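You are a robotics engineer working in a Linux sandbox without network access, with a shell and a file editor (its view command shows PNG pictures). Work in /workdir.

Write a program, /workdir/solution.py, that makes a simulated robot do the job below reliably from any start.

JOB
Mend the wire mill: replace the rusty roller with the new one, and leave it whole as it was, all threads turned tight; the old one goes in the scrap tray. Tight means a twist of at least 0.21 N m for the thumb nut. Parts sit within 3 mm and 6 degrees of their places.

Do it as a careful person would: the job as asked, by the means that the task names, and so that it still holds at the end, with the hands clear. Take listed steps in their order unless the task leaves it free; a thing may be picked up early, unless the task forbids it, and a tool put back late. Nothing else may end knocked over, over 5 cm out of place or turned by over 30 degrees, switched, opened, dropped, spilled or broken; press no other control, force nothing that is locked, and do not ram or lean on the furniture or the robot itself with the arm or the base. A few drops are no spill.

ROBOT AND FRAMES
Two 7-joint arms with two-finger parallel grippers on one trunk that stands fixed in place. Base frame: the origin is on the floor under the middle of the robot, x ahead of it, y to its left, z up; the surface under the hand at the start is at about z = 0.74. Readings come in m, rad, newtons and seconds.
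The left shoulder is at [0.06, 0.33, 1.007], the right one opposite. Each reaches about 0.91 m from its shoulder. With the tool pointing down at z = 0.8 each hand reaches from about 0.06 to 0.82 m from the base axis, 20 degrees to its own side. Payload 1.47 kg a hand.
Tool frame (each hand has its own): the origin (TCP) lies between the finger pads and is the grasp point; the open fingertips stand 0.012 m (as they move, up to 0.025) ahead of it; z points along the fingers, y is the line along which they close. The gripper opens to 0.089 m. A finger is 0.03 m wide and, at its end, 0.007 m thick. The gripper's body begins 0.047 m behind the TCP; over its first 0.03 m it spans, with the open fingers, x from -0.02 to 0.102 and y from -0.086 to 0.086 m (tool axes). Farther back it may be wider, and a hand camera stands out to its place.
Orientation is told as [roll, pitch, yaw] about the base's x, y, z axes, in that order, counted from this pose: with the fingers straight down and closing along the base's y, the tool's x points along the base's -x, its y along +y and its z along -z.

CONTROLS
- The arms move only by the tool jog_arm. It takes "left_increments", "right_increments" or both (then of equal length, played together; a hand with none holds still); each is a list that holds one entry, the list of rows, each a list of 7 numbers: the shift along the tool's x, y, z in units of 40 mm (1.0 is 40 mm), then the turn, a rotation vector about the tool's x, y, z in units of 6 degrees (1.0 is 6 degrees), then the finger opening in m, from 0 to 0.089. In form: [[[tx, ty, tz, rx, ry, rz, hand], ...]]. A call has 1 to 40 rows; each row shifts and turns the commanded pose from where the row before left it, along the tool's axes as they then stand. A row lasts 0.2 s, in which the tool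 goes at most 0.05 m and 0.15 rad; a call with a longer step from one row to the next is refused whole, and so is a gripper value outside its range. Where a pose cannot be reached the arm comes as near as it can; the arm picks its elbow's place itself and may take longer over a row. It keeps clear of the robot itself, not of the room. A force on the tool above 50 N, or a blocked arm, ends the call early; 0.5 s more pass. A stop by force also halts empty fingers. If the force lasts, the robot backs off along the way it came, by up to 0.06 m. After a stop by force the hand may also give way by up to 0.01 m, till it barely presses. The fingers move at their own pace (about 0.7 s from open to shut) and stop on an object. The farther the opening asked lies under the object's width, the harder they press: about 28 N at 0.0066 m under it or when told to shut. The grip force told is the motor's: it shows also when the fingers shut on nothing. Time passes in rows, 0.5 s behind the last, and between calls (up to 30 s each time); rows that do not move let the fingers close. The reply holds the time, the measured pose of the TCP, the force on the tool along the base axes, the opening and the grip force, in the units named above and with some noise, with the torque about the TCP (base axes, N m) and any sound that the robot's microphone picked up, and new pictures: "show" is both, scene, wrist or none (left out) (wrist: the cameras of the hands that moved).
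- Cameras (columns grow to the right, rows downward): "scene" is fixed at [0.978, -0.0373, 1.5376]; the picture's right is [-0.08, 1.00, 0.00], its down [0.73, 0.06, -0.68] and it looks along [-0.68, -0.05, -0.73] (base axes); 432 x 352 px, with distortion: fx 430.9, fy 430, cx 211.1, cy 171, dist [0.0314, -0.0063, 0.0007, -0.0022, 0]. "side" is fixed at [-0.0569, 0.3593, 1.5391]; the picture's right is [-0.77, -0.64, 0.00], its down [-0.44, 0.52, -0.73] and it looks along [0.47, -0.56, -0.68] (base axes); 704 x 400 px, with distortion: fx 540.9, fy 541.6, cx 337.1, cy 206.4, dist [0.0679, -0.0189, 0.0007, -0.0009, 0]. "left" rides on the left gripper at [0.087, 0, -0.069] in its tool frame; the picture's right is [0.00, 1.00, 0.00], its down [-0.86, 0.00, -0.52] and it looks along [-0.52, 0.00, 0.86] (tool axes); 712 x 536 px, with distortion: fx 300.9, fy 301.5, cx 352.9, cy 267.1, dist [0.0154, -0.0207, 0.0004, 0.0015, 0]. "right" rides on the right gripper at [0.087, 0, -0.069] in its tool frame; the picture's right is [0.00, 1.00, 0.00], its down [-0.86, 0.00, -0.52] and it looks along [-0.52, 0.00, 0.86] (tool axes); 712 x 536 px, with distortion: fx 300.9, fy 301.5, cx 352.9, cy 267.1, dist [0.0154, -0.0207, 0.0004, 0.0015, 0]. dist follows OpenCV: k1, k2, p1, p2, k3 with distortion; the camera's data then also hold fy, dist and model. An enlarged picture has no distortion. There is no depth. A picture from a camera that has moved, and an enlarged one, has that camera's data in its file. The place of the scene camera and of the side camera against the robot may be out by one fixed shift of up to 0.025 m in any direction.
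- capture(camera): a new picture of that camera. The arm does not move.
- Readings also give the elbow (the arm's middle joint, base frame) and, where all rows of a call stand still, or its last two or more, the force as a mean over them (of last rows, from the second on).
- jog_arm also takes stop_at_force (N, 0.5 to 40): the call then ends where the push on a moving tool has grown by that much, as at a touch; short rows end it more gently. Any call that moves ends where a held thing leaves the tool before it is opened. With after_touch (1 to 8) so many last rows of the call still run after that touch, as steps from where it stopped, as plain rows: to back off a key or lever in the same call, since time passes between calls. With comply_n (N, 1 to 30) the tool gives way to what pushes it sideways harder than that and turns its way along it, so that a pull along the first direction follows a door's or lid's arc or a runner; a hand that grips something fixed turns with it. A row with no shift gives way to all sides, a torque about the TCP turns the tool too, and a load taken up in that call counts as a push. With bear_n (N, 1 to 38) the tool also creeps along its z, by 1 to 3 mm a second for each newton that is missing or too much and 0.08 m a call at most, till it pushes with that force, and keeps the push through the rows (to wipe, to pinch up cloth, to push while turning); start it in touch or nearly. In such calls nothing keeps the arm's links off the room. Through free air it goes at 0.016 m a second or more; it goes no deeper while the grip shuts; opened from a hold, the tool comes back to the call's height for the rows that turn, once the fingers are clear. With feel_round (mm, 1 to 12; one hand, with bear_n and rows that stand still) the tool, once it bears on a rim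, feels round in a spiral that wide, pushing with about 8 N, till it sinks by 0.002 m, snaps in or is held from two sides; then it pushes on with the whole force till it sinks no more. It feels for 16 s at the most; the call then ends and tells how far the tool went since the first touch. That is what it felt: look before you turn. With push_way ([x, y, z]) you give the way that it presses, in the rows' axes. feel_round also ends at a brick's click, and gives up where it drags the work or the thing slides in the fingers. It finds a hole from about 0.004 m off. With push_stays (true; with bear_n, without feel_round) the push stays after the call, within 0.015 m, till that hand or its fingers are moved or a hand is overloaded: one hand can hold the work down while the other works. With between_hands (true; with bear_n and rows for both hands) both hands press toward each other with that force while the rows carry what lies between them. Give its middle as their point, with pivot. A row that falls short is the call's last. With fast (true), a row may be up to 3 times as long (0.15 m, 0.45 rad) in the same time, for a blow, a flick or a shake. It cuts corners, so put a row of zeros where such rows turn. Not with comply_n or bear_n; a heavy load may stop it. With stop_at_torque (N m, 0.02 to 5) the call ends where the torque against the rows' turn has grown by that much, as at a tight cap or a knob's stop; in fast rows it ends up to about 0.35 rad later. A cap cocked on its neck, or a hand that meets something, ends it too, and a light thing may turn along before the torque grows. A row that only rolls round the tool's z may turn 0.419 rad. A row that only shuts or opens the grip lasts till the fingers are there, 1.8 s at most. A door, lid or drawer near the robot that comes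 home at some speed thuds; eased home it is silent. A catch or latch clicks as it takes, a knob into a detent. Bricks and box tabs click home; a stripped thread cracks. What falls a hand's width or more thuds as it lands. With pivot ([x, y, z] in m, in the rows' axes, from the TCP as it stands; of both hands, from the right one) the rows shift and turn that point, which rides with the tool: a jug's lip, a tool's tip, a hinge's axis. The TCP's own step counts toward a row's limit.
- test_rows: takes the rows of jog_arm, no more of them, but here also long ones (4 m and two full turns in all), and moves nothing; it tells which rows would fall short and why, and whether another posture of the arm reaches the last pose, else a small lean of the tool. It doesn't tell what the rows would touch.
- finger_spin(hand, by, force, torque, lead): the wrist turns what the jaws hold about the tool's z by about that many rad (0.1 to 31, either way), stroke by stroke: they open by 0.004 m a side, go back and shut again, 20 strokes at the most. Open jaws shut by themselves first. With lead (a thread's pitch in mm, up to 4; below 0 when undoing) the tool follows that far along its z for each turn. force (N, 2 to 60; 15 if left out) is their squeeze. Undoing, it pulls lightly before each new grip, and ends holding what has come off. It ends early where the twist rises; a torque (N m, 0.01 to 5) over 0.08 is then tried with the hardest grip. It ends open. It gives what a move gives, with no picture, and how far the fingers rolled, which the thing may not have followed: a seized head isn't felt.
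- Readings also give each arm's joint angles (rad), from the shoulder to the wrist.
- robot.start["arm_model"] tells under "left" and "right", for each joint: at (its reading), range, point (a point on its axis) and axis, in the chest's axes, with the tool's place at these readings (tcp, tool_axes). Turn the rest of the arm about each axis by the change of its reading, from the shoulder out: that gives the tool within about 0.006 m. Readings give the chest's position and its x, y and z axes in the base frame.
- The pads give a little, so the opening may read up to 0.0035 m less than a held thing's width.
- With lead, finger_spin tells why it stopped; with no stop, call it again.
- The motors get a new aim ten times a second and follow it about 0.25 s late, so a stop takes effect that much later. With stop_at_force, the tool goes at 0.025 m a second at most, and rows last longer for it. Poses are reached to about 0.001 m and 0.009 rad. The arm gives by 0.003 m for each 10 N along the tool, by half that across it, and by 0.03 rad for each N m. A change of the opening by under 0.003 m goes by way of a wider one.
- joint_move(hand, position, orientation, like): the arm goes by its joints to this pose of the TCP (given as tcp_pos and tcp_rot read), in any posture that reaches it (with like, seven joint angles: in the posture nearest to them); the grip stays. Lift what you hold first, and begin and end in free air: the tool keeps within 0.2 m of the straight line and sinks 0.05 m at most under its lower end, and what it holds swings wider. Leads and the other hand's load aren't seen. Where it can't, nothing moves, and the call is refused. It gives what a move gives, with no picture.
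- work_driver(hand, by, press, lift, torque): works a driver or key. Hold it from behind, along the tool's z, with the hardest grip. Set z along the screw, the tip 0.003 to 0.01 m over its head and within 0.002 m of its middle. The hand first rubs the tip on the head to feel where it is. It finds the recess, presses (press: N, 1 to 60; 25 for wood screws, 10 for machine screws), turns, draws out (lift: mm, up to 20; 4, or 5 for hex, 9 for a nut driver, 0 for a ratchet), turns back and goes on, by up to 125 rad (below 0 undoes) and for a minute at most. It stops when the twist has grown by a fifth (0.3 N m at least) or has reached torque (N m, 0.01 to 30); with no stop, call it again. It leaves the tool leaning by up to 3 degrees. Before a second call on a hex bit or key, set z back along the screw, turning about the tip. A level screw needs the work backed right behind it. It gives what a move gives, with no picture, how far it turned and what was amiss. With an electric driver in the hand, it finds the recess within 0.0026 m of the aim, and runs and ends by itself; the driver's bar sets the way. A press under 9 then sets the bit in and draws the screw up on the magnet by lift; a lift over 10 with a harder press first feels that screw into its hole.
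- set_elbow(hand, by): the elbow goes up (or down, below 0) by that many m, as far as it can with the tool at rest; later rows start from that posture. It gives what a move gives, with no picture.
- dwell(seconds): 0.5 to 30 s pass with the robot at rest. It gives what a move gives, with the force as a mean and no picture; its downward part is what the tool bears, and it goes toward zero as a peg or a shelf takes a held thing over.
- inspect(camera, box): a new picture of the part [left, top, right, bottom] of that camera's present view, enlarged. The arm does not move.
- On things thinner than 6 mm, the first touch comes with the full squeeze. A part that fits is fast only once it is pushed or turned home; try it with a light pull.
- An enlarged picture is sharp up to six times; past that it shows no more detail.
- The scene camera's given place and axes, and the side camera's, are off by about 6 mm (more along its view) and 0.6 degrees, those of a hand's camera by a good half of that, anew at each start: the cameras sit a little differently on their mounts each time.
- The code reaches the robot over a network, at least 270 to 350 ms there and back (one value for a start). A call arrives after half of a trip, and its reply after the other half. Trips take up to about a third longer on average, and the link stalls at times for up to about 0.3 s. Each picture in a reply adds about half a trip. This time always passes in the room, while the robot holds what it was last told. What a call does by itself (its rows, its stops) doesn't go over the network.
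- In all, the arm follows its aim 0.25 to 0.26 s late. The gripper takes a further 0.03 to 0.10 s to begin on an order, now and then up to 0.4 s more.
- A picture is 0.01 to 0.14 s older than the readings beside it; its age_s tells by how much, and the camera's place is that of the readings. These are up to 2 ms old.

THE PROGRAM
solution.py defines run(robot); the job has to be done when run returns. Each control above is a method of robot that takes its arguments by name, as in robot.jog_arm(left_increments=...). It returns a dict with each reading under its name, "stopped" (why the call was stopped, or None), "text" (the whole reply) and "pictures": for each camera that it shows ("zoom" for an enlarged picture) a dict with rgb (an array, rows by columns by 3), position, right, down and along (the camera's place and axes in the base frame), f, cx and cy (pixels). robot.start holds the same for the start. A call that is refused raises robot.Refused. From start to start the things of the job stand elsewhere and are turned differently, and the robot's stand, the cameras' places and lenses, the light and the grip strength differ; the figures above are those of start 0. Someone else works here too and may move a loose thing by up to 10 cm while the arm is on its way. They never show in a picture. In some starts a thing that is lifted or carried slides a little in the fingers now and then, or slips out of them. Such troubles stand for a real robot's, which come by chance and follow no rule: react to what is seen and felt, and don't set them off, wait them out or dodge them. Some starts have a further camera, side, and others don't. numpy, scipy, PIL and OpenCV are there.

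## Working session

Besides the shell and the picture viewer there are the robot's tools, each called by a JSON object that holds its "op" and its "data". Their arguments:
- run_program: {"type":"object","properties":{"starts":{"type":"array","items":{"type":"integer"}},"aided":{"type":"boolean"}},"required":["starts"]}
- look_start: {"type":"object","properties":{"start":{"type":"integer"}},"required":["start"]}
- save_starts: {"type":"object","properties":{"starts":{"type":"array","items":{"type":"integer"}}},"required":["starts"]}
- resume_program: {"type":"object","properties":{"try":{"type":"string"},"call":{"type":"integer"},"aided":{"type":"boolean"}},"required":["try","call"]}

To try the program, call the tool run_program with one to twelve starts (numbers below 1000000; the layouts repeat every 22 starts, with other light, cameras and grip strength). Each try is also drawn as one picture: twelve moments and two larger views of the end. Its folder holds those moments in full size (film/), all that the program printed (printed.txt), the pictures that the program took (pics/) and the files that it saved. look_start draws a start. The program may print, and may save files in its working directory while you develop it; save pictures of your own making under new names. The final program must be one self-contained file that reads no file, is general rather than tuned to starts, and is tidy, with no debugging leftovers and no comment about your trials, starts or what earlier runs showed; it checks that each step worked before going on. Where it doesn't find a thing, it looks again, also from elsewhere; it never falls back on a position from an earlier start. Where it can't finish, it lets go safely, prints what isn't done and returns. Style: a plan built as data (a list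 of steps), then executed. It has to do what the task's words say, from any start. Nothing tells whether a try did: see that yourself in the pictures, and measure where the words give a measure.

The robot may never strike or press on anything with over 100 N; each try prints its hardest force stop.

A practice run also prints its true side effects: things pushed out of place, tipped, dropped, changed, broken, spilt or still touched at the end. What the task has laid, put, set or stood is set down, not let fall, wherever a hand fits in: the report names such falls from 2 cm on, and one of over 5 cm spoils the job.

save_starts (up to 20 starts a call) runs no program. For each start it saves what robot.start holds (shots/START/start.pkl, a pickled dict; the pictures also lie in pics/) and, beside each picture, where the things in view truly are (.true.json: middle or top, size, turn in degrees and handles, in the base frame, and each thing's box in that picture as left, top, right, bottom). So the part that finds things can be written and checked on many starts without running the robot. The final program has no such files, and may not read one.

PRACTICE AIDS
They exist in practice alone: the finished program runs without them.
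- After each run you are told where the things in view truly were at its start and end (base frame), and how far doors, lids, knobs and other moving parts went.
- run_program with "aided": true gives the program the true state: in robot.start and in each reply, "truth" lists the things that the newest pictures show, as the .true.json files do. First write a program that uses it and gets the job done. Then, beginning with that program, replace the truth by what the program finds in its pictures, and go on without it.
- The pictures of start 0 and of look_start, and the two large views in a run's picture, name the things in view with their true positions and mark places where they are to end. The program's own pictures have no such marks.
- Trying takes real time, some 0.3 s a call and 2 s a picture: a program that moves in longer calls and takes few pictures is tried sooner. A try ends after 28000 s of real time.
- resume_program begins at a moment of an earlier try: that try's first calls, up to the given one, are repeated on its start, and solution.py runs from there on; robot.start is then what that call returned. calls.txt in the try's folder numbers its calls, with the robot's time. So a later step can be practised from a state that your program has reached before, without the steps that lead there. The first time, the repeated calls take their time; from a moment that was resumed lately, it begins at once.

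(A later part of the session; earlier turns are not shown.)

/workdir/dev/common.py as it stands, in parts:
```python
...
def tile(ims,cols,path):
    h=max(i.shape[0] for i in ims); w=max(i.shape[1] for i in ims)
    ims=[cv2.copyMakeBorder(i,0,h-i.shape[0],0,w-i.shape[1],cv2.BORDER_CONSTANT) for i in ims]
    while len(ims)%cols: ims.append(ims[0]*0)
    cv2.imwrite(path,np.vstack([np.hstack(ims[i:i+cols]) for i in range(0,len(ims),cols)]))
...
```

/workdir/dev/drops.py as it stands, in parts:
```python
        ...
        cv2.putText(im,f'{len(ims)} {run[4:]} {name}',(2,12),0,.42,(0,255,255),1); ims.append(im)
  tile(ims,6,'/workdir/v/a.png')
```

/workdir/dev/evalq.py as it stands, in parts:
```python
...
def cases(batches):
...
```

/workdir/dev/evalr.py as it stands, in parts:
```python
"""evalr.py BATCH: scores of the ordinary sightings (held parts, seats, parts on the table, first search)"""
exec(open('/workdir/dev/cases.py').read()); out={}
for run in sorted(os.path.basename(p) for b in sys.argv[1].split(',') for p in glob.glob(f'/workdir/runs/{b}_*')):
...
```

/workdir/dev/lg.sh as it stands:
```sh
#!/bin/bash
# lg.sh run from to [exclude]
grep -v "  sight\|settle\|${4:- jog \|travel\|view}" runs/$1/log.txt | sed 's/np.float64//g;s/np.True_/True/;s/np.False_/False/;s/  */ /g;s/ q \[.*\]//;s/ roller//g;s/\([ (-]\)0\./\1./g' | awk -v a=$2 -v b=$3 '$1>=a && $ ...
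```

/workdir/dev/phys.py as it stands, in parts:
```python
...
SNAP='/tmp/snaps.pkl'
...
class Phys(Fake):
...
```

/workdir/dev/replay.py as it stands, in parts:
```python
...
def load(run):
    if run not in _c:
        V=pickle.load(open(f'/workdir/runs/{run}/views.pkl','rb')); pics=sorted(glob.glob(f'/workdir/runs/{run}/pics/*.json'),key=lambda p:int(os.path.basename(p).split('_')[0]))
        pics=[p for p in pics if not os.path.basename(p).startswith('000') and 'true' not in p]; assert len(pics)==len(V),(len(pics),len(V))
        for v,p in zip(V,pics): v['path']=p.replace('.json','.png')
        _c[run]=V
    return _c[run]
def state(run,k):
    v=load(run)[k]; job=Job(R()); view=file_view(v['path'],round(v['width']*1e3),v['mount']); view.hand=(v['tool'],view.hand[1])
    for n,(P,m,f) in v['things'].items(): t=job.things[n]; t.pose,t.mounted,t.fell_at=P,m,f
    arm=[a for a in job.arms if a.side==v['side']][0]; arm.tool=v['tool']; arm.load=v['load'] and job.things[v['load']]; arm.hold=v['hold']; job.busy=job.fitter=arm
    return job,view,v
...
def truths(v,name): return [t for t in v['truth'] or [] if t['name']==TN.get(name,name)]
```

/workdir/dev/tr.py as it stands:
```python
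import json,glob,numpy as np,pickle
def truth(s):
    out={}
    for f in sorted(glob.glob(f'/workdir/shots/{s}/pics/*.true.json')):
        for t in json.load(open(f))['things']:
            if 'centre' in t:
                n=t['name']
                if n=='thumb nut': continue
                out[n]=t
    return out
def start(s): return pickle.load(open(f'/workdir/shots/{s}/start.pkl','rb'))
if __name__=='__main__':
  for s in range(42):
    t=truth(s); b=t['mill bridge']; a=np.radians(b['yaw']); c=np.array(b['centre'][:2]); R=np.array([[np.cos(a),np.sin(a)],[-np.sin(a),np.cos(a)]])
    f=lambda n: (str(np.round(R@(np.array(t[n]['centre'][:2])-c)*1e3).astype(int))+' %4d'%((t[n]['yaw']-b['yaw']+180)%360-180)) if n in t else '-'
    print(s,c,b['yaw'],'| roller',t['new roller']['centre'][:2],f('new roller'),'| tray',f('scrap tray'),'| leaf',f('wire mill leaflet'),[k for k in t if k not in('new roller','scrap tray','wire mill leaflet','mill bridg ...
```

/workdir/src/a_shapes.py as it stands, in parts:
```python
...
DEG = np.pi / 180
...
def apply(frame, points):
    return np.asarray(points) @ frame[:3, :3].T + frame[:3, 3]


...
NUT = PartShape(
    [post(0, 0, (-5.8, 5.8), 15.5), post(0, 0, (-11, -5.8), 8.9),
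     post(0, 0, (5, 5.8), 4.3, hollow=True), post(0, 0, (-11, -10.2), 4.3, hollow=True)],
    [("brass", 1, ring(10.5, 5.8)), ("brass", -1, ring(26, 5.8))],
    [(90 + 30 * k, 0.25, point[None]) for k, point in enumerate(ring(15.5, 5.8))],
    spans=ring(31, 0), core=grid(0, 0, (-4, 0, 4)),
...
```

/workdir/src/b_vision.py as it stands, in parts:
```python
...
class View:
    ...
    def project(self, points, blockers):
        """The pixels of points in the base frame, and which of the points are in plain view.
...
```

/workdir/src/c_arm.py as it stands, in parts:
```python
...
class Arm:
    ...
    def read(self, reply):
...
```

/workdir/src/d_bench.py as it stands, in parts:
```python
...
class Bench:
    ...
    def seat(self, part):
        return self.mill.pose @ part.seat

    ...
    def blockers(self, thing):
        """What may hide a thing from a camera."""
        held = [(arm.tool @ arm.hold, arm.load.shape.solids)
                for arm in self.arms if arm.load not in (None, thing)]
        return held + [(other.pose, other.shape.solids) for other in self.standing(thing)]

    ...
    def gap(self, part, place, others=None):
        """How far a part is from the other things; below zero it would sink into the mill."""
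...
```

```bash
cd /workdir && W=150 dev/lg.sh 027_start41 433 614 " jog \|travel" | awk '!s[$0]++' | head -60
```

```text
 433.2 #202 DROPPED bridge [0.4809, -.0354, .9273]
 439.2 #203 TROUBLE put back the bridge the bridge slipped out of the right hand
 439.2 #203 ===== put back the bridge
 442.4 #205 search bridge .00 -
 447.7 #207 truth grooved (.47, -.075, .846) -90.0 0
 447.7 #207 truth mill bridge (.498, .011, .832) 69.0 93
 447.7 #207 view right 24
 447.7 #207 fallen bridge still .44 free .61 (.5028 -.0768 .7500 y90 p-0 r-0) (.5042 -.0625 .8171 y90 p-0 r-16)
 447.7 #207 fallen bridge still .45 free .44 (.5027 -.0768 .7500 y90 p-0 r-0) (.5047 -.0766 .7845 y90 p10 r-16)
 447.7 #207 fallen bridge still .49 free .65 (.5025 -.0769 .7500 y90 p-0 r0) (.5035 -.0860 .8704 y90 p-1 r-12)
 447.7 #207 search bridge .65 (.5035 -.0860 .8704 y90 p-1 r-12)
 473.6 #209 view right 25
 473.6 #209 fallen bridge still .40 free .37 (.4326 -.0674 .7500 y90 p-0 r0) (.4284 -.0682 .7661 y90 p2 r-89)
 473.6 #209 fallen bridge still .45 free .38 (.4299 -.0854 .7499 y88 p-0 r0) (.4286 -.0679 .8049 y86 p1 r6)
 473.6 #209 fallen bridge still .41 free .56 (.5246 -.0329 .7500 y102 p-0 r-0) (.5089 -.0332 .7771 y96 p-1 r-101)
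 473.6 #209 search bridge .56 (.5089 -.0332 .7771 y96 p-1 r-101)
 473.6 #209 way bridge ('right', 'cost 2.06', True, (.049), '(.4990 -.0860 .8911 y-90 p-0 r12)')
 488.3 #212 view right 26
 488.3 #212 fallen bridge still .14 free .23 (.5049 -.0828 .7500 y90 p-0 r0) (.5032 -.0785 .7614 y90 p-0 r-0)
 488.3 #212 fallen bridge still .33 free .26 (.4203 -.0734 .7500 y85 p-0 r0) (.4398 -.0670 .7650 y89 p-4 r-34)
 488.3 #212 fallen bridge still .21 free .34 (.4326 -.0886 .7561 y89 p0 r90) (.4451 -.0729 .7980 y89 p-6 r54)
 488.3 #212 fallen bridge still .33 free .42 (.4384 -.0470 .7500 y90 p-0 r0) (.4413 -.0263 .8325 y84 p-34 r101)
 488.3 #212 search bridge .42 (.4413 -.0263 .8325 y84 p-34 r101)
 488.3 #212 search bridge .00 -
 511.7 #214 view right 27
 511.7 #214 search crank-side nut .00 -
 511.7 #214 search other nut .58 (.4304 .0894 .7510 y0 p-0 r0)
 511.7 #214 fallen bridge still .60 free .54 (.5057 -.0780 .7500 y90 p-0 r0) (.5058 -.0775 .7790 y89 p0 r5)
 511.7 #214 fallen bridge still .54 free .61 (.5057 -.0784 .7500 y90 p0 r0) (.5063 -.0777 .7891 y90 p8 r1)
 511.7 #214 fallen bridge still .47 free .47 (.5056 -.0099 .7500 y90 p-0 r0) (.5056 -.0100 .7500 y90 p-0 r0)
 511.7 #214 search bridge .61 (.5063 -.0777 .7891 y90 p8 r1)
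 536.0 #216 view right 28
 536.0 #216 search crank-side nut .61 (.5257 -.3175 .7511 y5 p0 r0)
 536.0 #216 search other nut .00 -
 536.0 #216 fallen bridge still .40 free .49 (.4388 -.0681 .7500 y90 p-0 r-0) (.4434 -.0755 .8091 y90 p0 r-179)
 536.0 #216 fallen bridge still .45 free .56 (.4234 -.0656 .7500 y81 p0 r0) (.4358 -.0706 .7738 y90 p4 r31)
 536.0 #216 fallen bridge still .22 free .53 (.4388 -.0881 .7499 y90 p-0 r-0) (.4331 -.0982 .8105 y90 p-30 r-87)
 536.0 #216 search bridge .56 (.4358 -.0706 .7738 y90 p4 r31)
 563.0 #219 view left 29
 563.0 #219 fallen bridge still .56 free .40 (.4332 -.0770 .7500 y90 p-0 r0) (.4334 -.0756 .7597 y90 p3 r34)
 563.0 #219 fallen bridge still .54 free .51 (.4331 -.0769 .7500 y90 p-0 r0) (.4386 -.0742 .8643 y92 p31 r4)
 563.0 #219 fallen bridge still .00 free .54 - (.5723 -.1040 .8643 y90 p-32 r153)
 563.0 #219 search bridge .56 (.4332 -.0770 .7500 y90 p-0 r0)
 584.5 #221 view left 30
 584.5 #221 fallen bridge still .51 free .41 (.5021 -.0703 .7500 y90 p0 r-0) (.5155 -.0746 .8040 y87 p-34 r-85)
 584.5 #221 fallen bridge still .36 free .55 (.5019 -.0248 .7500 y90 p0 r0) (.5124 -.0280 .8668 y94 p46 r-8)
 584.5 #221 fallen bridge still .54 free .54 (.5054 -.0627 .7500 y90 p0 r0) (.5089 -.0395 .8110 y92 p23 r-14)
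 584.5 #221 search bridge .55 (.5124 -.0280 .8668 y94 p46 r-8)
 613.6 #224 view right 31
 613.6 #224 fallen bridge still .33 free .00 (.5060 -.0258 .7500 y91 p-0 r0) (.5528 -.0836 .8684 y90 p-2 r73)
 613.6 #224 fallen bridge still .39 free .78 (.5068 -.0763 .7501 y89 p-0 r0) (.5141 -.0777 .7763 y90 p-1 r22)
 613.6 #224 fallen bridge still .46 free .75 (.5066 -.0627 .7499 y90 p0 r0) (.5223 -.0819 .7970 y94 p10 r22)
 613.6 #224 search bridge .78 (.5141 -.0777 .7763 y90 p-1 r22)
 613.6 #224 way bridge None
 613.6 #224 TROUBLE put back the bridge no hand can get at the bridge
 613.6 #224 ===== put back the bridge
 613.6 #224 ===== put down what is in the hand
 613.6 #224 ===== withdraw the hand
```

```bash
cd /workdir && W=150 dev/lg.sh 027_start46 356 700 " jog \|travel" | awk '!s[$0]++' | head -50; grep -E "truth wire" runs/027_start46/log.txt | cut -c1-100
```

```text
 356.3 #144 spot grooved (.2350 -.0050 .0153 y-30 p0 r-0) (.5153 -.5551 .7717 y-120 p-0 r-0)
 356.3 #144 DROPPED grooved [0.5322, -.3894, .9345]
 360.0 #145 TROUBLE take out the grooved the grooved slipped out of the right hand
 360.0 #145 ===== take out the grooved
 363.1 #147 search grooved .00 -
 370.0 #149 truth grooved (.67, -.349, .755) -104.0 74
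 370.0 #149 truth wire mill leaflet (.775, -.442, .873) -103.0 0
 370.0 #149 view right 15
 370.0 #149 search scrap tray .51 (.3481 -.5088 .7401 y1 p0 r-0)
 370.0 #149 search new .58 (.4997 -.1510 .7553 y40 p0 r0)
 370.0 #149 fallen grooved still .00 free .64 - (.6438 -.3732 .8217 y69 p18 r-28)
 370.0 #149 fallen grooved still .29 free .40 (.2349 -.1448 .7563 y162 p1 r74) (.2676 -.1632 .7881 y130 p33 r89)
 370.0 #149 fallen grooved still .29 free .48 (.2333 -.1842 .7542 y160 p-0 r72) (.2459 -.1840 .7750 y-50 p-33 r90)
 370.0 #149 search grooved .64 (.6438 -.3732 .8217 y69 p18 r-28)
 393.1 #151 view right 16
 393.1 #151 search new .00 -
 393.1 #151 search other nut .00 -
 393.1 #151 fallen grooved still .00 free .68 - (.6439 -.3424 .8266 y57 p32 r63)
 393.1 #151 fallen grooved still .00 free .59 - (.6355 -.3282 .8501 y-87 p31 r121)
 393.1 #151 fallen grooved still .00 free .49 - (.6235 -.4171 .8274 y64 p31 r63)
 393.1 #151 search grooved .68 (.6439 -.3424 .8266 y57 p32 r63)
 393.1 #151 way grooved ('right', 'cost 19.12', False, (.036), '(.6296 -.3580 .8604 y-114 p15 r10)')
 413.0 #154 view right 17
 413.0 #154 fallen grooved still .00 free .59 - (.6615 -.3335 .8131 y67 p37 r71)
 413.0 #154 fallen grooved still .00 free .20 - (.4373 -.3799 .8307 y-178 p4 r-0)
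 413.0 #154 search grooved .20 (.4373 -.3799 .8307 y-178 p4 r-0)
 413.0 #154 search grooved .00 -
 427.1 #156 view right 18
 427.1 #156 search grooved .00 -
 436.6 #158 view right 19
 436.6 #158 search new .00 -
 436.6 #158 fallen grooved still .00 free .12 (.5021 -.3797 .7552 y-35 p0 r-0) (.4949 -.3751 .8311 y-33 p2 r81)
 436.6 #158 fallen grooved still .01 free .35 (.4703 -.4188 .7554 y-14 p-0 r0) (.4784 -.4141 .8149 y-15 p3 r8)
 436.6 #158 search grooved .35 (.4784 -.4141 .8149 y-15 p3 r8)
 456.6 #161 view left 20
 456.6 #161 fallen grooved still .00 free .64 - (.6259 -.3244 .8093 y47 p30 r44)
 456.6 #161 fallen grooved still .00 free .61 - (.6242 -.3230 .8116 y43 p34 r46)
 456.6 #161 fallen grooved still .00 free .34 - (.6306 -.3589 .8834 y147 p-30 r-20)
 456.6 #161 search grooved .64 (.6259 -.3244 .8093 y47 p30 r44)
 456.6 #161 way grooved ('right', 'cost 11.77', False, (.04), '(.6150 -.3355 .8384 y48 p0 r-1)')
 481.5 #165 view right 21
 481.5 #165 fallen grooved still .00 free .00 - -
 481.5 #165 search grooved .00 -
 491.9 #168 view right 22
 491.9 #168 fallen grooved still .29 free .29 (.3044 .0259 .7553 y166 p0 r-0) (.3037 .0251 .7559 y165 p1 r-0)
 491.9 #168 fallen grooved still .30 free .39 (.2962 .0401 .7535 y154 p-0 r70) (.3256 .0104 .7854 y-46 p-31 r152)
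 491.9 #168 fallen grooved still .27 free .37 (.3178 .0181 .7553 y177 p0 r-0) (.3094 .0176 .7796 y152 p21 r-29)
 491.9 #168 search grooved .39 (.3256 .0104 .7854 y-46 p-31 r152)
 514.6 #170 view right 23
 514.6 #170 search new .00 -
   0.0 #0       truth wire mill leaflet (0.709, -0.43, 0.873) -96.0 0
 370.0 #149       truth wire mill leaflet (0.775, -0.442, 0.873) -103.0 0
```

```bash
cd /workdir && W=150 dev/lg.sh 027_start49 583 830 " jog \|travel" | awk '!s[$0]++' | head -64
```

```text
 583.3 #271 DROPPED bridge [0.6281, .1086, .922]
 587.8 #272 TROUBLE put back the bridge the bridge slipped out of the left hand
 587.8 #272 ===== put back the bridge
 590.9 #274 search bridge .00 -
 594.4 #276 truth mill bridge (.759, .232, .756) -59.0 63
 594.4 #276 truth thumb nut (.806, .185, .758) 160.0 120
 594.4 #276 truth wire mill leaflet (.902, .224, .873) -52.0 0
 594.4 #276 view left 32
 594.4 #276 search crank-side nut .00 -
 594.4 #276 fallen bridge still .53 free .70 (.6061 .0756 .7500 y135 p-0 r-0) (.6019 .0767 .7802 y135 p-2 r-4)
 594.4 #276 fallen bridge still .90 free .96 (.7608 .2336 .7561 y121 p-0 r-90) (.7562 .2305 .7598 y120 p2 r-69)
 594.4 #276 fallen bridge still .44 free .64 (.6279 .0539 .7500 y135 p-0 r-0) (.6091 .0651 .8276 y140 p-48 r-6)
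 594.4 #276 search bridge .96 (.7562 .2305 .7598 y120 p2 r-69)
 594.4 #276 way bridge None
 594.4 #276 way crank-side nut ('left', 'cost 6.08', False, (.048), '(.7411 .1488 .7696 y-180 p-0 r0)')
 622.9 #279 truth thumb nut (.558, .277, .748) 102.0 0
 622.9 #279 view left 33
 622.9 #279 search crank-side nut .00 -
 630.6 #281 view left 34
 630.6 #281 search crank-side nut .00 -
 638.4 #283 view left 35
 638.4 #283 search crank-side nut .00 -
 652.7 #286 view right 36
 652.7 #286 search crank-side nut .00 -
 662.3 #289 view right 37
 662.3 #289 search crank-side nut .00 -
 678.2 #293 view left 38
 678.2 #293 fallen crank-side nut still .00 free .48 - (.5911 .1428 .8689 y-161 p3 r-10)
 678.2 #293 fallen crank-side nut still .00 free .46 - (.6091 .1330 .8710 y125 p11 r69)
 678.2 #293 search crank-side nut .48 (.5911 .1428 .8689 y-161 p3 r-10)
 689.9 #295 view left 39
 689.9 #295 fallen crank-side nut still .37 free .41 (.7509 -.0997 .7553 y177 p-0 r90) (.7534 -.1025 .7574 y-158 p0 r74)
 689.9 #295 fallen crank-side nut still .35 free .38 (.5942 .0003 .7552 y-176 p0 r90) (.6156 .0675 .8296 y-76 p0 r-20)
 689.9 #295 fallen crank-side nut still .37 free .38 (.5927 .0040 .7553 y122 p-0 r90) (.5927 .0018 .7492 y116 p3 r21)
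 689.9 #295 search crank-side nut .37 (.5927 .0040 .7553 y122 p-0 r90)
 721.5 #299 view right 40
 721.5 #299 fallen crank-side nut still .00 free .44 - (.5930 .1248 .8711 y68 p-3 r13)
 721.5 #299 fallen crank-side nut still .32 free .53 (.4914 -.1439 .7552 y-52 p-0 r90) (.4900 -.1450 .7552 y-45 p1 r74)
 721.5 #299 search crank-side nut .53 (.4900 -.1450 .7552 y-45 p1 r74)
 738.6 #302 view right 41
 738.6 #302 fallen crank-side nut still .35 free .38 (.8431 -.1873 .7553 y43 p-0 r90) (.8440 -.1863 .7557 y-90 p0 r73)
 738.6 #302 fallen crank-side nut still .32 free .33 (.4121 -.0640 .7552 y-62 p0 r90) (.4122 -.0640 .7551 y-62 p-0 r90)
 738.6 #302 fallen crank-side nut still .34 free .39 (.9119 -.1213 .7552 y44 p0 r90) (.9120 -.1229 .7528 y0 p-0 r-24)
 738.6 #302 search crank-side nut .35 (.8431 -.1873 .7553 y43 p-0 r90)
 761.6 #305 view left 42
 761.6 #305 fallen crank-side nut still .31 free .36 (.4093 .4453 .7553 y151 p0 r90) (.4090 .4456 .7555 y150 p-0 r91)
 761.6 #305 search crank-side nut .36 (.4090 .4456 .7555 y150 p-0 r91)
 773.2 #307 view left 43
 773.2 #307 fallen crank-side nut still .24 free .00 (.6594 -.2287 .7553 y106 p-0 r90) (.6741 .0453 .9153 y-2 p-1 r-58)
 773.2 #307 search crank-side nut .24 (.6594 -.2287 .7553 y106 p-0 r90)
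 791.2 #310 view right 44
 791.2 #310 fallen crank-side nut still .48 free .51 (.4905 .4735 .7551 y165 p0 r90) (.4925 .4866 .7518 y61 p3 r35)
 791.2 #310 fallen crank-side nut still .44 free .49 (.4049 .3804 .7552 y-28 p0 r90) (.3955 .4008 .7583 y55 p1 r43)
 791.2 #310 fallen crank-side nut still .00 free .00 - (.5554 .2016 .8708 y-136 p2 r149)
 791.2 #310 search crank-side nut .48 (.4905 .4735 .7551 y165 p0 r90)
 814.6 #313 view right 45
 814.6 #313 fallen crank-side nut still .48 free .57 (.5319 -.1908 .7552 y-137 p-0 r90) (.5310 -.1900 .7563 y23 p2 r-42)
 814.6 #313 search crank-side nut .57 (.5310 -.1900 .7563 y23 p2 r-42)
```

```bash
cd /workdir && cat dev/drops.py | head -60; cat > dev/full.py <<'EOF'
"""full.py run:view:name ... : whole pictures with the true place ringed"""
exec(open('/workdir/dev/cases.py').read()); ims=[]
for a in sys.argv[1:]:
    run,k,name=a.split(':'); job,view,v=state(run,int(k)); name=[n for n in job.things if n.startswith(name)][0]
    im=np.ascontiguousarray(view.rgb[...,::-1])
    for t in truths(v,name):
        c,sh=view.project(np.array([t['centre']]),job.blockers(job.things[name])); cv2.circle(im,tuple(map(int,c[0])),26,(0,255,0) if sh[0] else (0,0,255),1)
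    cv2.putText(im,a,(5,15),0,.5,(0,255,255),1); ims.append(im)
tile(ims,3 if len(ims)>4 else 2,'/workdir/v/a.png')
EOF
OMP_NUM_THREADS=1 python3 dev/full.py 027_start38:40:crank 027_start38:41:crank 027_start49:32:crank 027_start49:34:crank 027_start41:24:bridge 027_start41:27:bridge
```

```text
"""lists the falls of a batch: where they landed and what followed"""
exec(open('/workdir/dev/replay.py').read())
import re
def episodes(run):
    L=open(f'/workdir/runs/{run}/log.txt').read().split('\n'); V=load(run); out=[]
    for i,l in enumerate(L):
        m=re.search(r'TROUBLE .* the ((?:[\w-]+ )?\w+) slipped out',l)
        if m:
            name=m.group(1).replace('the ',''); name=name if name in V[0]['things'] else name.split()[-1]
            call=int(l.split('#')[1].split()[0]); ks=[k for k,v in enumerate(V) if v['call']>call]
            out.append((name,i,ks[0] if ks else None))
    return L,V,out
def landed(V,k,name):
    others=[P for n,(P,m,f) in V[k]['things'].items() if n!=name and P is not None and TN.get(n,n)==TN.get(name,name)]
    for j in range(k,min(k+6,len(V))):
        for t in truths(V[j],name):
            if all(norm(P[:3,3]-t['centre'])>.015 for P in others): return j,t
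    return k,None
if __name__=='__main__':
  ims=[]
  for run in sorted((os.path.basename(p) for p in glob.glob(f'/workdir/runs/{sys.argv[1]}_*')),key=lambda s:int(s.split('start')[1])):
    L,V,E=episodes(run)
    for name,i,k in E:
        if k is None: continue
        j,t=landed(V,k,name); M=V[k]['things']['mill'][0]
        s=next((l for l in L[i:] if ' search ' in l and '0.00 -' not in l),'').split('search')[-1]
        print(len(ims),run,k,name,t and (t['centre'],'mill-frame',(apply(inv(M),t['centre'])*1e3).round().tolist(),round(wrap(t['yaw']*DEG-heading(M))/DEG),t['tilt']),'|',s)
        job,view,v=state(run,j); c=view.project(np.array([t['centre'] if t else M[:3,3]]),[])[0][0]
        im=cv2.getRectSubPix(view.rgb[:,:,::-1].copy(),(150,150),tuple(map(float,c))); im=cv2.resize(im,None,fx=1.6,fy=1.6,interpolation=cv2.INTER_CUBIC)
        cv2.putText(im,f'{len(ims)} {run[4:]} {name}',(2,12),0,.42,(0,255,255),1); ims.append(im)
  tile(ims,6,'/workdir/v/a.png')
```

View /workdir/v/a.png

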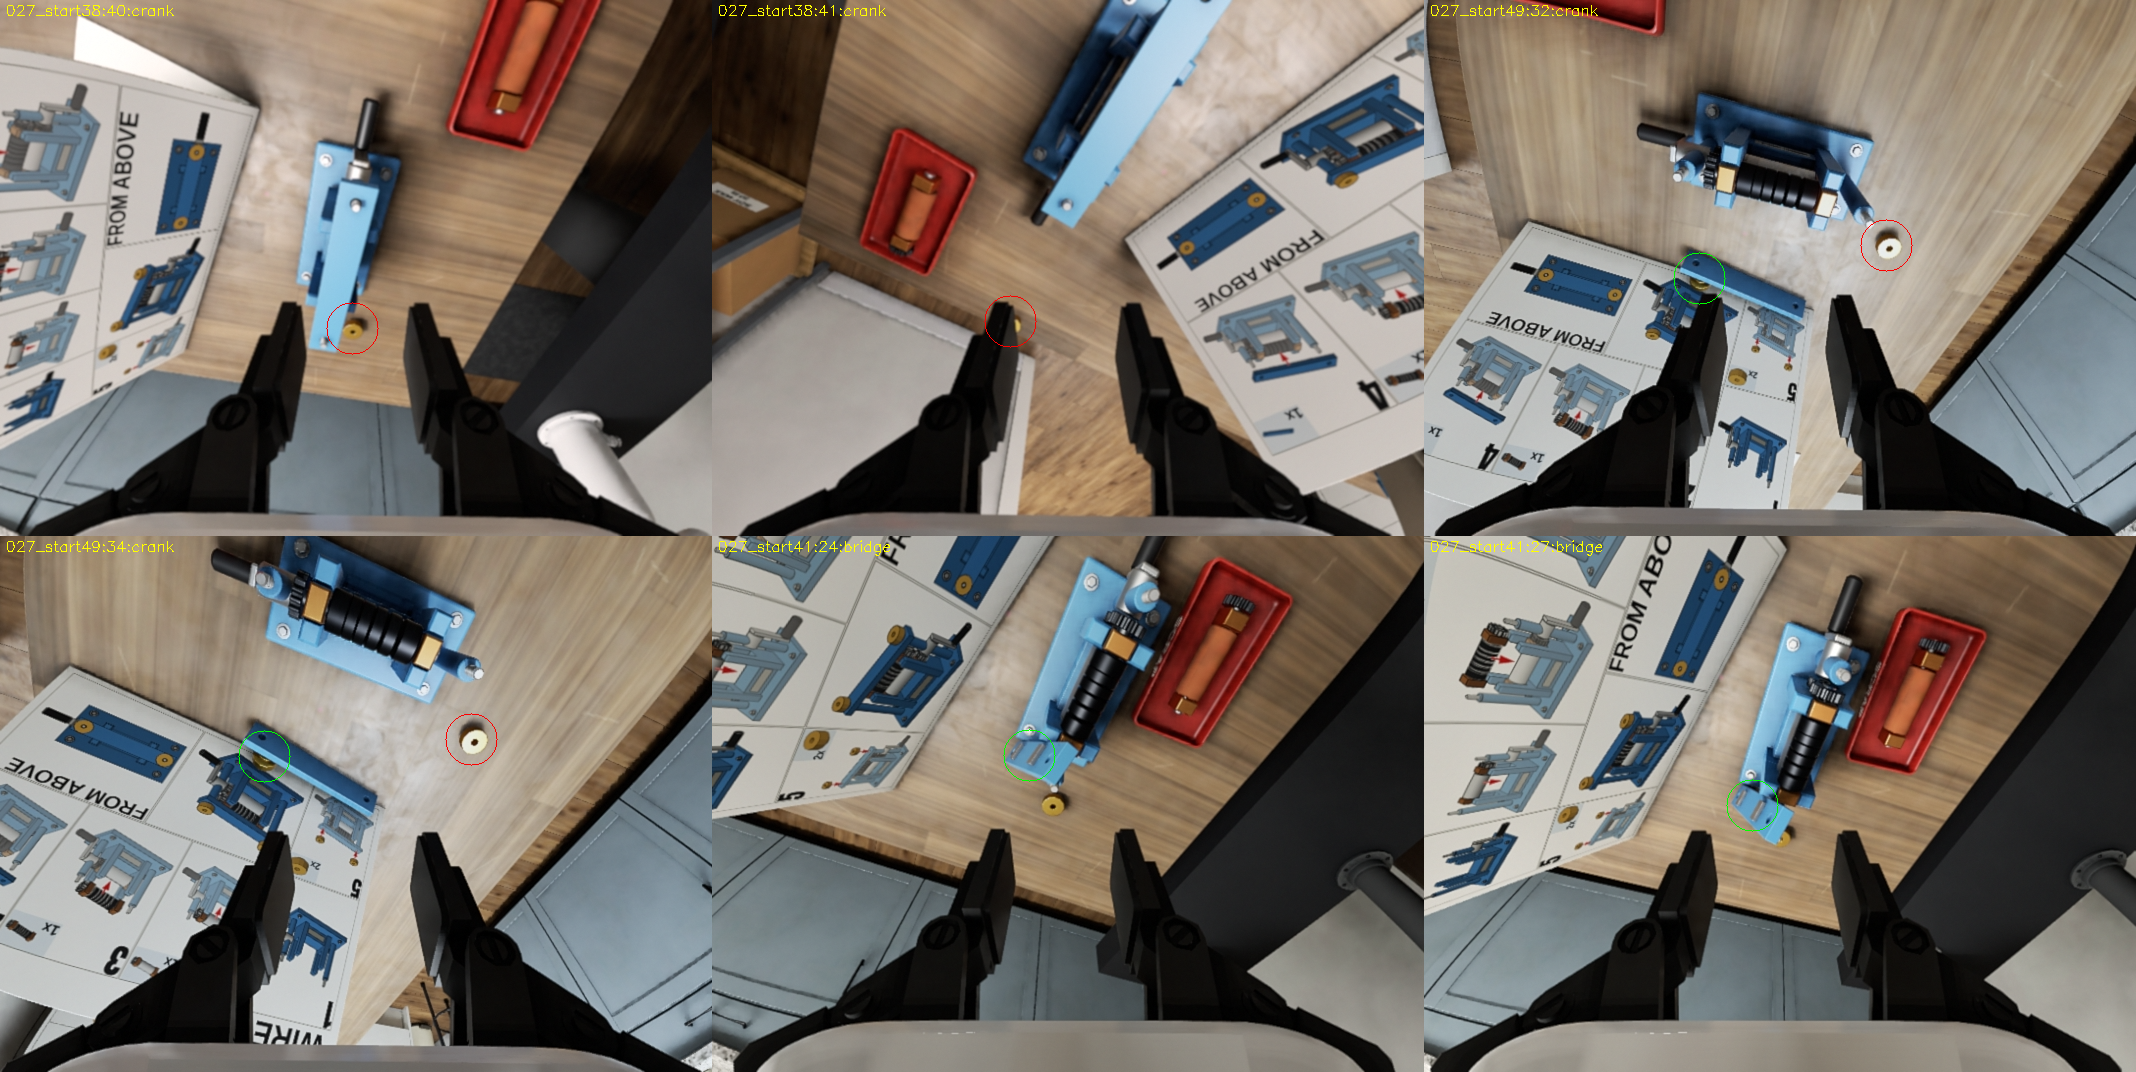

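```bash
cd /workdir && cat dev/phys.py; wc -l dev/fake.py dev/replay.py; cat dev/replay.py
```

```text
"""my own physics bench: drops parts on their way and lets the handling code get them back (perception is truth plus noise)"""
import sys; ARGS=sys.argv[1:]
exec(open('/workdir/dev/fake.py').read().split("if __name__")[0])
import mujoco, traceback
SNAP='/tmp/snaps.pkl'
def collect():
    global F,Job
    out=[]
    for n in eval(ARGS[1]):
        F=Fake(n); J=Job; Job=lambda r:F.job; jog=F.jog_arm; step=[0]
        def spy(**k):
            h='left' if 'left_increments' in k else 'right'; rows=k[h+'_increments'][0]; a=[a for a in F.job.arms if a.side==h][0]
            if h in F.held and a.load and len(k)==1:
                T=F.tool[h]
                for r in rows:
                    N=T@twist(np.array(r[:6])*np.repeat([.04,6*DEG],3))
                    if norm(N[:3,3]-T[:3,3])>.004: out.append(dict(n=n,step=step[0],side=h,T=T,N=N,held=F.held[h],true=dict(F.true),mounted=[p.name for p in F.job.mounted()],fitter=F.job.fitter.side,known={k:t.pose for k,t in F.job.things.items()}))
                    T=N
            return jog(**k)
        F.jog_arm=spy; F.job.survey()
        for i,(what,f,a) in enumerate(PLAN[1:],1): step[0]=i; f(F.job,*a)
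        Job=J; print(n,len(out),'sim %.0f'%F.t,'picks',F.picks,'gap',F.gap,'cpu %.0f'%time.process_time(),flush=True)
    pickle.dump(out,open(SNAP+ARGS[2],'wb'))
def quat(T): return np.roll(Rotation.from_matrix(T[:3,:3]).as_quat(),1)
def S(v): return ' '.join('%.6f'%x for x in v)
def geoms(solids,T=np.eye(4),extra=''):
    o=''
    for s in solids:
        if s.hollow: continue
        if s.axis is None: o+=f'<geom type="box" size="{S(s.half)}" pos="{S(apply(T,s.centre))}" quat="{S(quat(T))}" {extra}/>'
        else: o+=f'<geom type="cylinder" size="{s.half[1]} {s.half[s.axis]}" pos="{S(apply(T,s.centre))}" quat="{S(quat(T@tilt(pitch=np.pi/2*(s.axis==0))))}" {extra}/>'
    return o
class Capped(Exception): pass
class Phys(Fake):
    def __init__(s,snap,seed):
        Fake.__init__(s,snap['n']); s.rng=rng=np.random.default_rng(seed); job=s.job; s.true=dict(snap['true']); M=s.M; h=snap['side']; name,H=snap['held']; s.name=name
        job.fitter=[a for a in job.arms if a.side==snap['fitter']][0]; job.roughness=lambda p:np.zeros(len(p))
        for k,t in job.things.items(): t.pose=snap['known'][k]; t.mounted=k in snap['mounted']
        job.leaflet.pose=s.true['leaflet']@pose((*rng.normal(0,LEAFERR,2),0),rng.normal(0,LEAFERR*2))
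        for a in job.arms: s.tool[a.side]=snap['T'] if a.side==h else a.rest(); s.wind[a.side]=a.polar(s.tool[a.side])[3]; s.w[a.side]=.03 if a.side==h else .041; a.opening=SHUT if a.side==h else .041
        for a in job.arms: a.read(s.reply())
        arm=job.busy=[a for a in job.arms if a.side==h][0]; arm.load,arm.hold=job.things[name],H
        s.true[name]=snap['T']@H; s.free=[p.name for p in job.parts if not p.mounted]
        L=s.true['leaflet']; sheet=L@pose((0,-.0945,0))@tilt(np.pi/2-LEAFLET_LEAN)
        w=geoms([box(350,290,(-30,0))],M@pose((0,.02,0)),'name="table"')+geoms([box(600,100,(-30,0))],M@pose((0,.36,-.0001)))+geoms([Solid((-215,215),(0,305),(-2,0))],sheet,'name="leaflet"')+geoms(TRAY.solids,s.true['scrap tray'])
        stud=[x for x in MILL.solids if x.half[0]<.004]
        w+=geoms([x for x in MILL.solids if x not in stud],M)+geoms(stud,M,'contype="2" conaffinity="2"')
        for p in job.parts:
            if p.mounted: w+=geoms(p.shape.solids,s.true[p.name]); continue
            P=s.true[p.name]; bits='' if 'roller' not in p.name else 'contype="3" conaffinity="3"'
            w+=f'<body name="{p.name}" pos="{S(P[:3,3])}" quat="{S(quat(P))}"><freejoint/>{geoms(p.shape.solids,extra=bits+" density=%s"%(chr(34)+"8000"+chr(34)))}</body>'
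        T=snap['T']; fing=''
        for sg in (-1,1):
            so=[Solid((-15,15),(0,sg*7),(9.6,24.6)),Solid((-15,15),(0,sg*12),(-10,9.6)),Solid((-15,15),(sg*2,sg*26),(-25,-10)),Solid((-15,15),(sg*10,sg*40),(-60,-25))]
            fing+=f'<body name="f{sg}" gravcomp="1"><joint name="j{sg}" type="slide" axis="0 {sg} 0" range="0 .0445" armature="1" damping="120"/>'+geoms(so,extra='contype="4" conaffinity="3" friction="1.1 .006 .0001" condim="4" mass=".02"')+'</body>'
        body=geoms([box(34,48,(-230,-47)),Solid((20,110),(-18,18),(-130,-58)),post(0,0,(-300,-205),100)],extra='contype="4" conaffinity="3" mass=".3"')
        xml=f'''<mujoco><option timestep=".002" integrator="implicitfast" cone="elliptic" impratio="10"/><default><geom friction=".45 .002 .00005" condim="6" solref=".005 1" solimp=".98 .995 .001"/></default>
        <worldbody>{w}<body name="aim" mocap="true" pos="{S(T[:3,3])}" quat="{S(quat(T))}"/><body name="hand" gravcomp="1" pos="{S(T[:3,3])}" quat="{S(quat(T))}"><freejoint/><inertial pos="0 0 0" mass="3" diaginertia=".03 .03 .03"/>{body}{fing}</body></worldbody>
        <equality><weld body1="aim" body2="hand" solref="-700 -45" solimp=".5 .5 .001" torquescale="1.5"/><joint joint1="j-1" joint2="j1" solref=".004 1" solimp=".99 .99 .001"/></equality>
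        <actuator><position joint="j1" kp="17000" forcerange="-56 56"/></actuator></mujoco>'''
        s.m=mujoco.MjModel.from_xml_string(xml); s.d=d=mujoco.MjData(s.m); s.hand=h; s.aim=T; s.knock=0; s.hard=0; s.drops=0
        s.mine={s.m.body(b).id for b in ('hand','f-1','f1')}; s.hb=s.m.body('hand').id
        for j in ('j-1','j1'): d.joint(j).qpos=.0165
        d.ctrl[0]=.0165+rng.uniform(0,.003); v=(snap['N'][:3,3]-T[:3,3])/.2; a=s.m.body(name).dofadr[0]; d.qvel[a:a+3]=v; d.qvel[a+3:a+6]=rng.normal(0,1,3); a=s.m.body('hand').dofadr[0]; d.qvel[a:a+3]=v
        s.go(snap['N'],.2); s.go(raised(snap['N'],.003),1); d.ctrl[0]=.01; s.go(s.aim,3)
        if PLACE:
            L=job.things[name].shape.resting(M@pose((rng.uniform(-.2,-.15),rng.uniform(-.12,0),0),rng.uniform(0,7))@eval(PLACE[1]),.7402); a=s.m.jnt_qposadr[s.m.body(name).jntadr[0]]; d.qpos[a:a+7]=np.r_[L[:3,3],quat(L)]; d.qvel[:]=0; s.go(s.aim,1)
        s.sync(); s.landed=s.true[name]; s.t=0; s.knock=s.hard=0
        for a in job.arms: a.read(s.reply())
    def body(s,n):
        b=s.d.body(n); T=np.eye(4); T[:3,:3]=b.xmat.reshape(3,3); T[:3,3]=b.xpos; return T
    def sync(s):
        for n in s.free: s.true[n]=s.body(n)
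        h=s.hand; a=[a for a in s.job.arms if a.side==h][0]; s.tool[h]=s.body('hand'); s.w[h]=float(2*s.d.joint('j1').qpos[0]); s.wind[h]+=wrap(a.polar(s.tool[h])[3]-s.wind[h])
    def force(s): return -s.d.efc_force[:3].copy()
    def go(s,T,dur,stop=None):
        q0,q1=quat(s.aim),quat(T); q1=q1*np.sign(q0@q1+1e-12); p0=s.aim[:3,3].copy(); n=max(int(dur/.01),1)
        for i in range(1,n+1):
            s.d.mocap_pos[0]=p0+(T[:3,3]-p0)*i/n; q=q0+(q1-q0)*i/n; s.d.mocap_quat[0]=q/norm(q)
            if s.want is not None: s.d.ctrl[0]+=np.clip(s.want-s.d.ctrl[0],-.0005,.0005)
            mujoco.mj_step(s.m,s.d,5); s.t+=.01
            if stop and i%2==0:
                why=stop(s.force())
                if why: s.aim=s.body('aim'); return why
        s.aim=T
    def switch(s,h):
        if h==s.hand: return
        s.hand=h; T=s.aim=s.tool[h]; a=s.m.jnt_qposadr[s.m.body('hand').jntadr[0]]; s.d.qpos[a:a+7]=np.r_[T[:3,3],quat(T)]; s.d.mocap_pos[0]=T[:3,3]; s.d.mocap_quat[0]=quat(T)
        for j in ('j-1','j1'): s.d.joint(j).qpos=s.w[h]/2
        s.want=s.d.ctrl[0]=s.w[h]/2; mujoco.mj_forward(s.m,s.d)
    def capture(s,camera):
        s.pics+=1; return Fake.capture(s,camera)
    pics=0; want=None
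    def jog_arm(s,left_increments=None,right_increments=None,stop_at_force=None,stop_at_torque=None,bear_n=None,push_way=None):
        h='left' if left_increments else 'right'; rows=(left_increments or right_increments)[0]; a=[a for a in s.job.arms if a.side==h][0]; s.switch(h)
        if s.t>900: raise Capped()
        f0=s.force(); why=None; avg=[f0]
        def stop(f):
            avg[0]=.6*avg[0]+.4*f; f=avg[0]; s.hard=max(s.hard,norm(f)) if not bear_n else s.hard
            if norm(f)>50: return 'force'
            if stop_at_force and norm(f-f0)>stop_at_force and way@(f-f0)*SIGN>.5*stop_at_force: return 'asked'
        for r in rows:
            d=np.array(r[:6])*np.repeat([.04,6*DEG],3); assert norm(d[:3])<=.05 and norm(d[3:])<=(.419 if not d[[0,1,3,4]].any() else .15),d
            T=s.aim@twist(d); way=T[:3,3]-s.aim[:3,3]; way/=norm(way)+1e-9
            if a.headway(T)<-.002: note('OUT OF REACH'); break
            dur=max(.2,norm(d[:3])/.025 if stop_at_force else 0)
            s.want=r[6]/2
            if abs(s.d.ctrl[0]-r[6]/2)>1e-4 and not d.any(): dur=.7
            if bear_n:
                for _ in range(3): s.go(raised(s.aim,-np.clip((bear_n+SIGN*s.force()[2])*6e-5,-.001,.001)),.04)
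                T=s.aim@twist(d)
            why=s.go(T,dur,stop); s.sync()
            if why: break
        if why=='force':
            c6=np.zeros(6); L=[]
            for k,c in enumerate(s.d.contact):
                mujoco.mj_contactForce(s.m,s.d,k,c6)
                if c6[0]>12: L.append((*[s.m.body(s.m.geom_bodyid[g]).name+':'+(s.m.geom(g).name or str(g)) for g in c.geom],round(c6[0]),(apply(inv(s.M),c.pos)*1e3).round().tolist()))
            note('FORCE',s.force().round(),'rows',len(rows),'stop',stop_at_force,bear_n,'row',(d/np.repeat([MM,DEG],3)).round(1),L[:4],sys._getframe(2).f_code.co_name,sys._getframe(3).f_code.co_name,sys._getframe(4).f_code.co_name)
            s.aim=s.body('hand')
        s.go(s.aim,.4); s.sync(); s.t+=.45
        return s.reply(why)
PLACE=os.environ.get('PLACE','').split(':') if 'PLACE' in os.environ else None
SIGN=1; LEAFERR=.002
def noisy(thing,k=1):
    T=F.true[thing.name]; return T if thing.shape in (MILL,TRAY) else T@twist(F.rng.normal(0,1,6)*np.repeat([.0005,.6*DEG],3)*k)
def p_sight(self,thing,view,guess,leeway):
    T=noisy(thing,.4)
    T=min((T@x for x in (thing.shape.symmetries if thing.shape is not NUT else [pose(yaw=a*DEG) for a in range(0,360,3)])),key=lambda T:distance(guess,T)); e=np.abs(untwist(inv(guess)@T))
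    return Sighting(.9,T) if (e<1.2*leeway+spread(2,2,2,3,3,3)).all() else Sighting(.1,guess)
def p_polish(self,thing,view,guess):
    T=noisy(thing,1+(thing.fell_at is not None))
    if norm(T[:3,3]-guess[:3,3])>.014 or T[2,3]<.7: return UNSEEN
    if thing.fell_at is None and min(lean(T@x) for x in thing.shape.symmetries)>8*DEG: return UNSEEN
    still=thing.shape.lying(T)
    return Sighting(.9,still if distance(still,T)<.004 else T)
def p_search(self,thing,views,centre,radius):
    T=F.true[thing.name]
    return p_polish(self,thing,None,T) if views and norm(T[:2,3]-centre)<radius*1.2 else UNSEEN
class Done(Exception): pass
def test(i,snaps,verbose=False):
    global F,note
    rng=np.random.default_rng(i); snap=snaps[rng.integers(len(snaps))]; log=[]
    def note(*a):
        log.append(a[0] if a else '')
        if verbose and not str(a[0]).startswith(('    jog','settle','view','travel')): print('%6.1f'%F.t,*a,'  T',describe(inv(F.M)@F.true[F.name]).replace('0.','.'))
    F=Phys(snap,i); job=F.job; part=job.things[F.name]; t0=time.process_time(); land=inv(F.M)@F.landed
    where='(%4.0f %4.0f %3.0f) lean %3.0f'%(*land[:3,3]*1e3,min(lean(land@x) for x in part.shape.symmetries)/DEG)
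    def finish():
        if part.mounted: return
        if 'rusty' in part.name: return job.scrap(part.name)
        if snap['step']<6 and job.gap(part,part.pose)<.015: job.take_out(part.name)
        if part.shape is NUT:
            arm=job.fetch_for_seat(part); job.travel(arm,job.over_stud(part,1,.028)); job.line_up(arm,np.zeros(3))
        else: job.put_in(part.name)
    why=[]; res='FAIL'
    if F.landed[2,3]<.7: res='floor'
    elif F.w[F.hand]>.024: res='held'
    else:
      for _ in range(ATTEMPTS):
        try: job.get_ready(); finish(); res='ok'; break
        except Trouble as e: why.append(str(e).replace(part.name,'#')); note('TROUBLE',e)
        except Capped: res='CAP'; break
        except Exception: res='CRASH'; traceback.print_exc(); break
    print(i,res,'L%d s%d'%(snap['n'],snap['step']),part.name[:7],where,'t %.0f parks %d drags %d hard %.0f cpu %.0f'%(F.t,log.count('spot'),log.count('drag'),F.hard,time.process_time()-t0),*dict.fromkeys(why),flush=True)
if __name__=='__main__':
    if ARGS[0]=='collect': collect()
    else:
        snaps=[x for k in 'ab' for x in pickle.load(open(SNAP+k,'rb'))]; snaps=[x for x in snaps if not PLACE or (PLACE[0] in x['held'][0] and x['step']>5 and (x['T'][2,3]>.85))]; Bench.sight=p_sight; Bench.polish=p_polish; Bench.search=p_search; note_view=lambda *a:None
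        for i in eval(ARGS[0]): test(i,snaps,len(ARGS)>1)
  81 dev/fake.py
  26 dev/replay.py
 107 total
"""rebuilds the bench's state at a saved view of a run"""
import os,sys; sys.path.insert(0,'/workdir/dev'); os.environ['MODS']='abcde'
exec(open('/workdir/dev/common.py').read())
QUIET=[True]
def note(*a):
    if not QUIET[0] and (QUIET[0] is not None or 'sight' not in a[0]): print(*a)
def note_view(*a): pass
def note_map(*a): pass
exec('def describe'+open('/workdir/dev/hooks.py').read().split('def describe')[1].split('def _truth')[0])
class R:
    def __init__(s): s.start=start(0)
_c={}
def load(run):
    if run not in _c:
        V=pickle.load(open(f'/workdir/runs/{run}/views.pkl','rb')); pics=sorted(glob.glob(f'/workdir/runs/{run}/pics/*.json'),key=lambda p:int(os.path.basename(p).split('_')[0]))
        pics=[p for p in pics if not os.path.basename(p).startswith('000') and 'true' not in p]; assert len(pics)==len(V),(len(pics),len(V))
        for v,p in zip(V,pics): v['path']=p.replace('.json','.png')
        _c[run]=V
    return _c[run]
def state(run,k):
    v=load(run)[k]; job=Job(R()); view=file_view(v['path'],round(v['width']*1e3),v['mount']); view.hand=(v['tool'],view.hand[1])
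    for n,(P,m,f) in v['things'].items(): t=job.things[n]; t.pose,t.mounted,t.fell_at=P,m,f
    arm=[a for a in job.arms if a.side==v['side']][0]; arm.tool=v['tool']; arm.load=v['load'] and job.things[v['load']]; arm.hold=v['hold']; job.busy=job.fitter=arm
    return job,view,v
TN={'bridge':'mill bridge','crank-side nut':'thumb nut','other nut':'thumb nut'}
def truths(v,name): return [t for t in v['truth'] or [] if t['name']==TN.get(name,name)]
```

```bash
cd /workdir && cat > dev/land.py <<'EOF'
"""where dropped parts land"""
import sys; A0=sys.argv[1:]; sys.argv=['x','[]']
exec(open('/workdir/dev/phys.py').read().split("if __name__=='__main__':\n    if ARGS")[0])
snaps=[x for k in 'ab' for x in pickle.load(open(SNAP+k,'rb'))]; note=lambda *a:None
for i in eval(A0[0]):
    rng=np.random.default_rng(i); snap=snaps[rng.integers(len(snaps))]; F=Phys(snap,i); part=F.job.things[F.name]; T=F.landed; L=inv(F.M)@T; ly=apply(inv(F.true['leaflet']),apply(T,part.shape.skin))[:,1].max()
    pitch=abs(np.arcsin(np.clip(T[2,0],-1,1)))/DEG; gm=F.job.gap(part,T,[F.job.mill]); nut=part.shape is NUT
    kind='floor' if T[2,3]<.7 else 'held' if F.w[F.hand]>.024 else 'seat' if norm(T[:3,3]-F.job.seat(part)[:3,3])<.012 else 'steep' if pitch>48 and not nut else 'onmill' if T[2,3]>.79 else 'bymill' if gm<.008 else 'leaflet' if ly>-.1 else 'tray' if F.job.gap(part,T,[F.job.tray])<.003 else 'free'
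    print(i,kind,part.name.split()[-1],'pitch %.0f'%pitch,(L[:3,3]*1e3).round(),'from',(apply(inv(F.M),snap['T'][:3,3])*1e3).round(),flush=True)
EOF
export OMP_NUM_THREADS=1; FK=/tmp/fk python3 dev/land.py "range(0,600,2)" > /tmp/la.log 2>&1 & FK=/tmp/fk2 python3 dev/land.py "range(1,600,2)" > /tmp/lb.log 2>&1; wait; cat /tmp/la.log /tmp/lb.log | sort -n > /tmp/land.log; awk '{print $3,$2}' /tmp/land.log | sort | uniq -c | awk '{printf "%s %s %s; ",$2,$3,$1}'; echo; grep -E "steep|floor" /tmp/land.log | cut -c1-110
```

```text
bridge bymill 14; bridge free 43; bridge leaflet 1; bridge onmill 3; bridge seat 16; bridge steep 2; bridge tray 1; nut bymill 23; nut floor 6; nut free 177; nut held 1; nut leaflet 9; nut onmill 3; nut seat 27; nut tray 2; roller bymill 56; roller free 122; roller held 9; roller leaflet 11; roller onmill 27; roller seat 19; roller steep 2; roller tray 26; 
7 floor nut pitch 82 [   174.     63. -43320.] from [110.  10. 188.]
16 floor nut pitch 20 [ -446.  -114. -1432.] from [ 79. -16. 189.]
23 steep bridge pitch 48 [ 11. -55.  81.] from [ 41.  -5. 187.]
84 steep roller pitch 51 [-18.   1. 105.] from [-46.  -7. 192.]
291 floor nut pitch 84 [    42.   1911. -66731.] from [-88. -44. 189.]
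369 floor nut pitch 12 [   102.     49. -50516.] from [120.   2. 189.]
422 floor nut pitch 16 [   180.    132. -49008.] from [106.  34. 188.]
500 steep roller pitch 66 [  3. -30.  83.] from [-37. -29. 192.]
527 floor nut pitch 34 [   155.    132. -52426.] from [ 98.   6. 189.]
567 steep bridge pitch 59 [ -9. -37.  87.] from [  0.   0. 183.]
```

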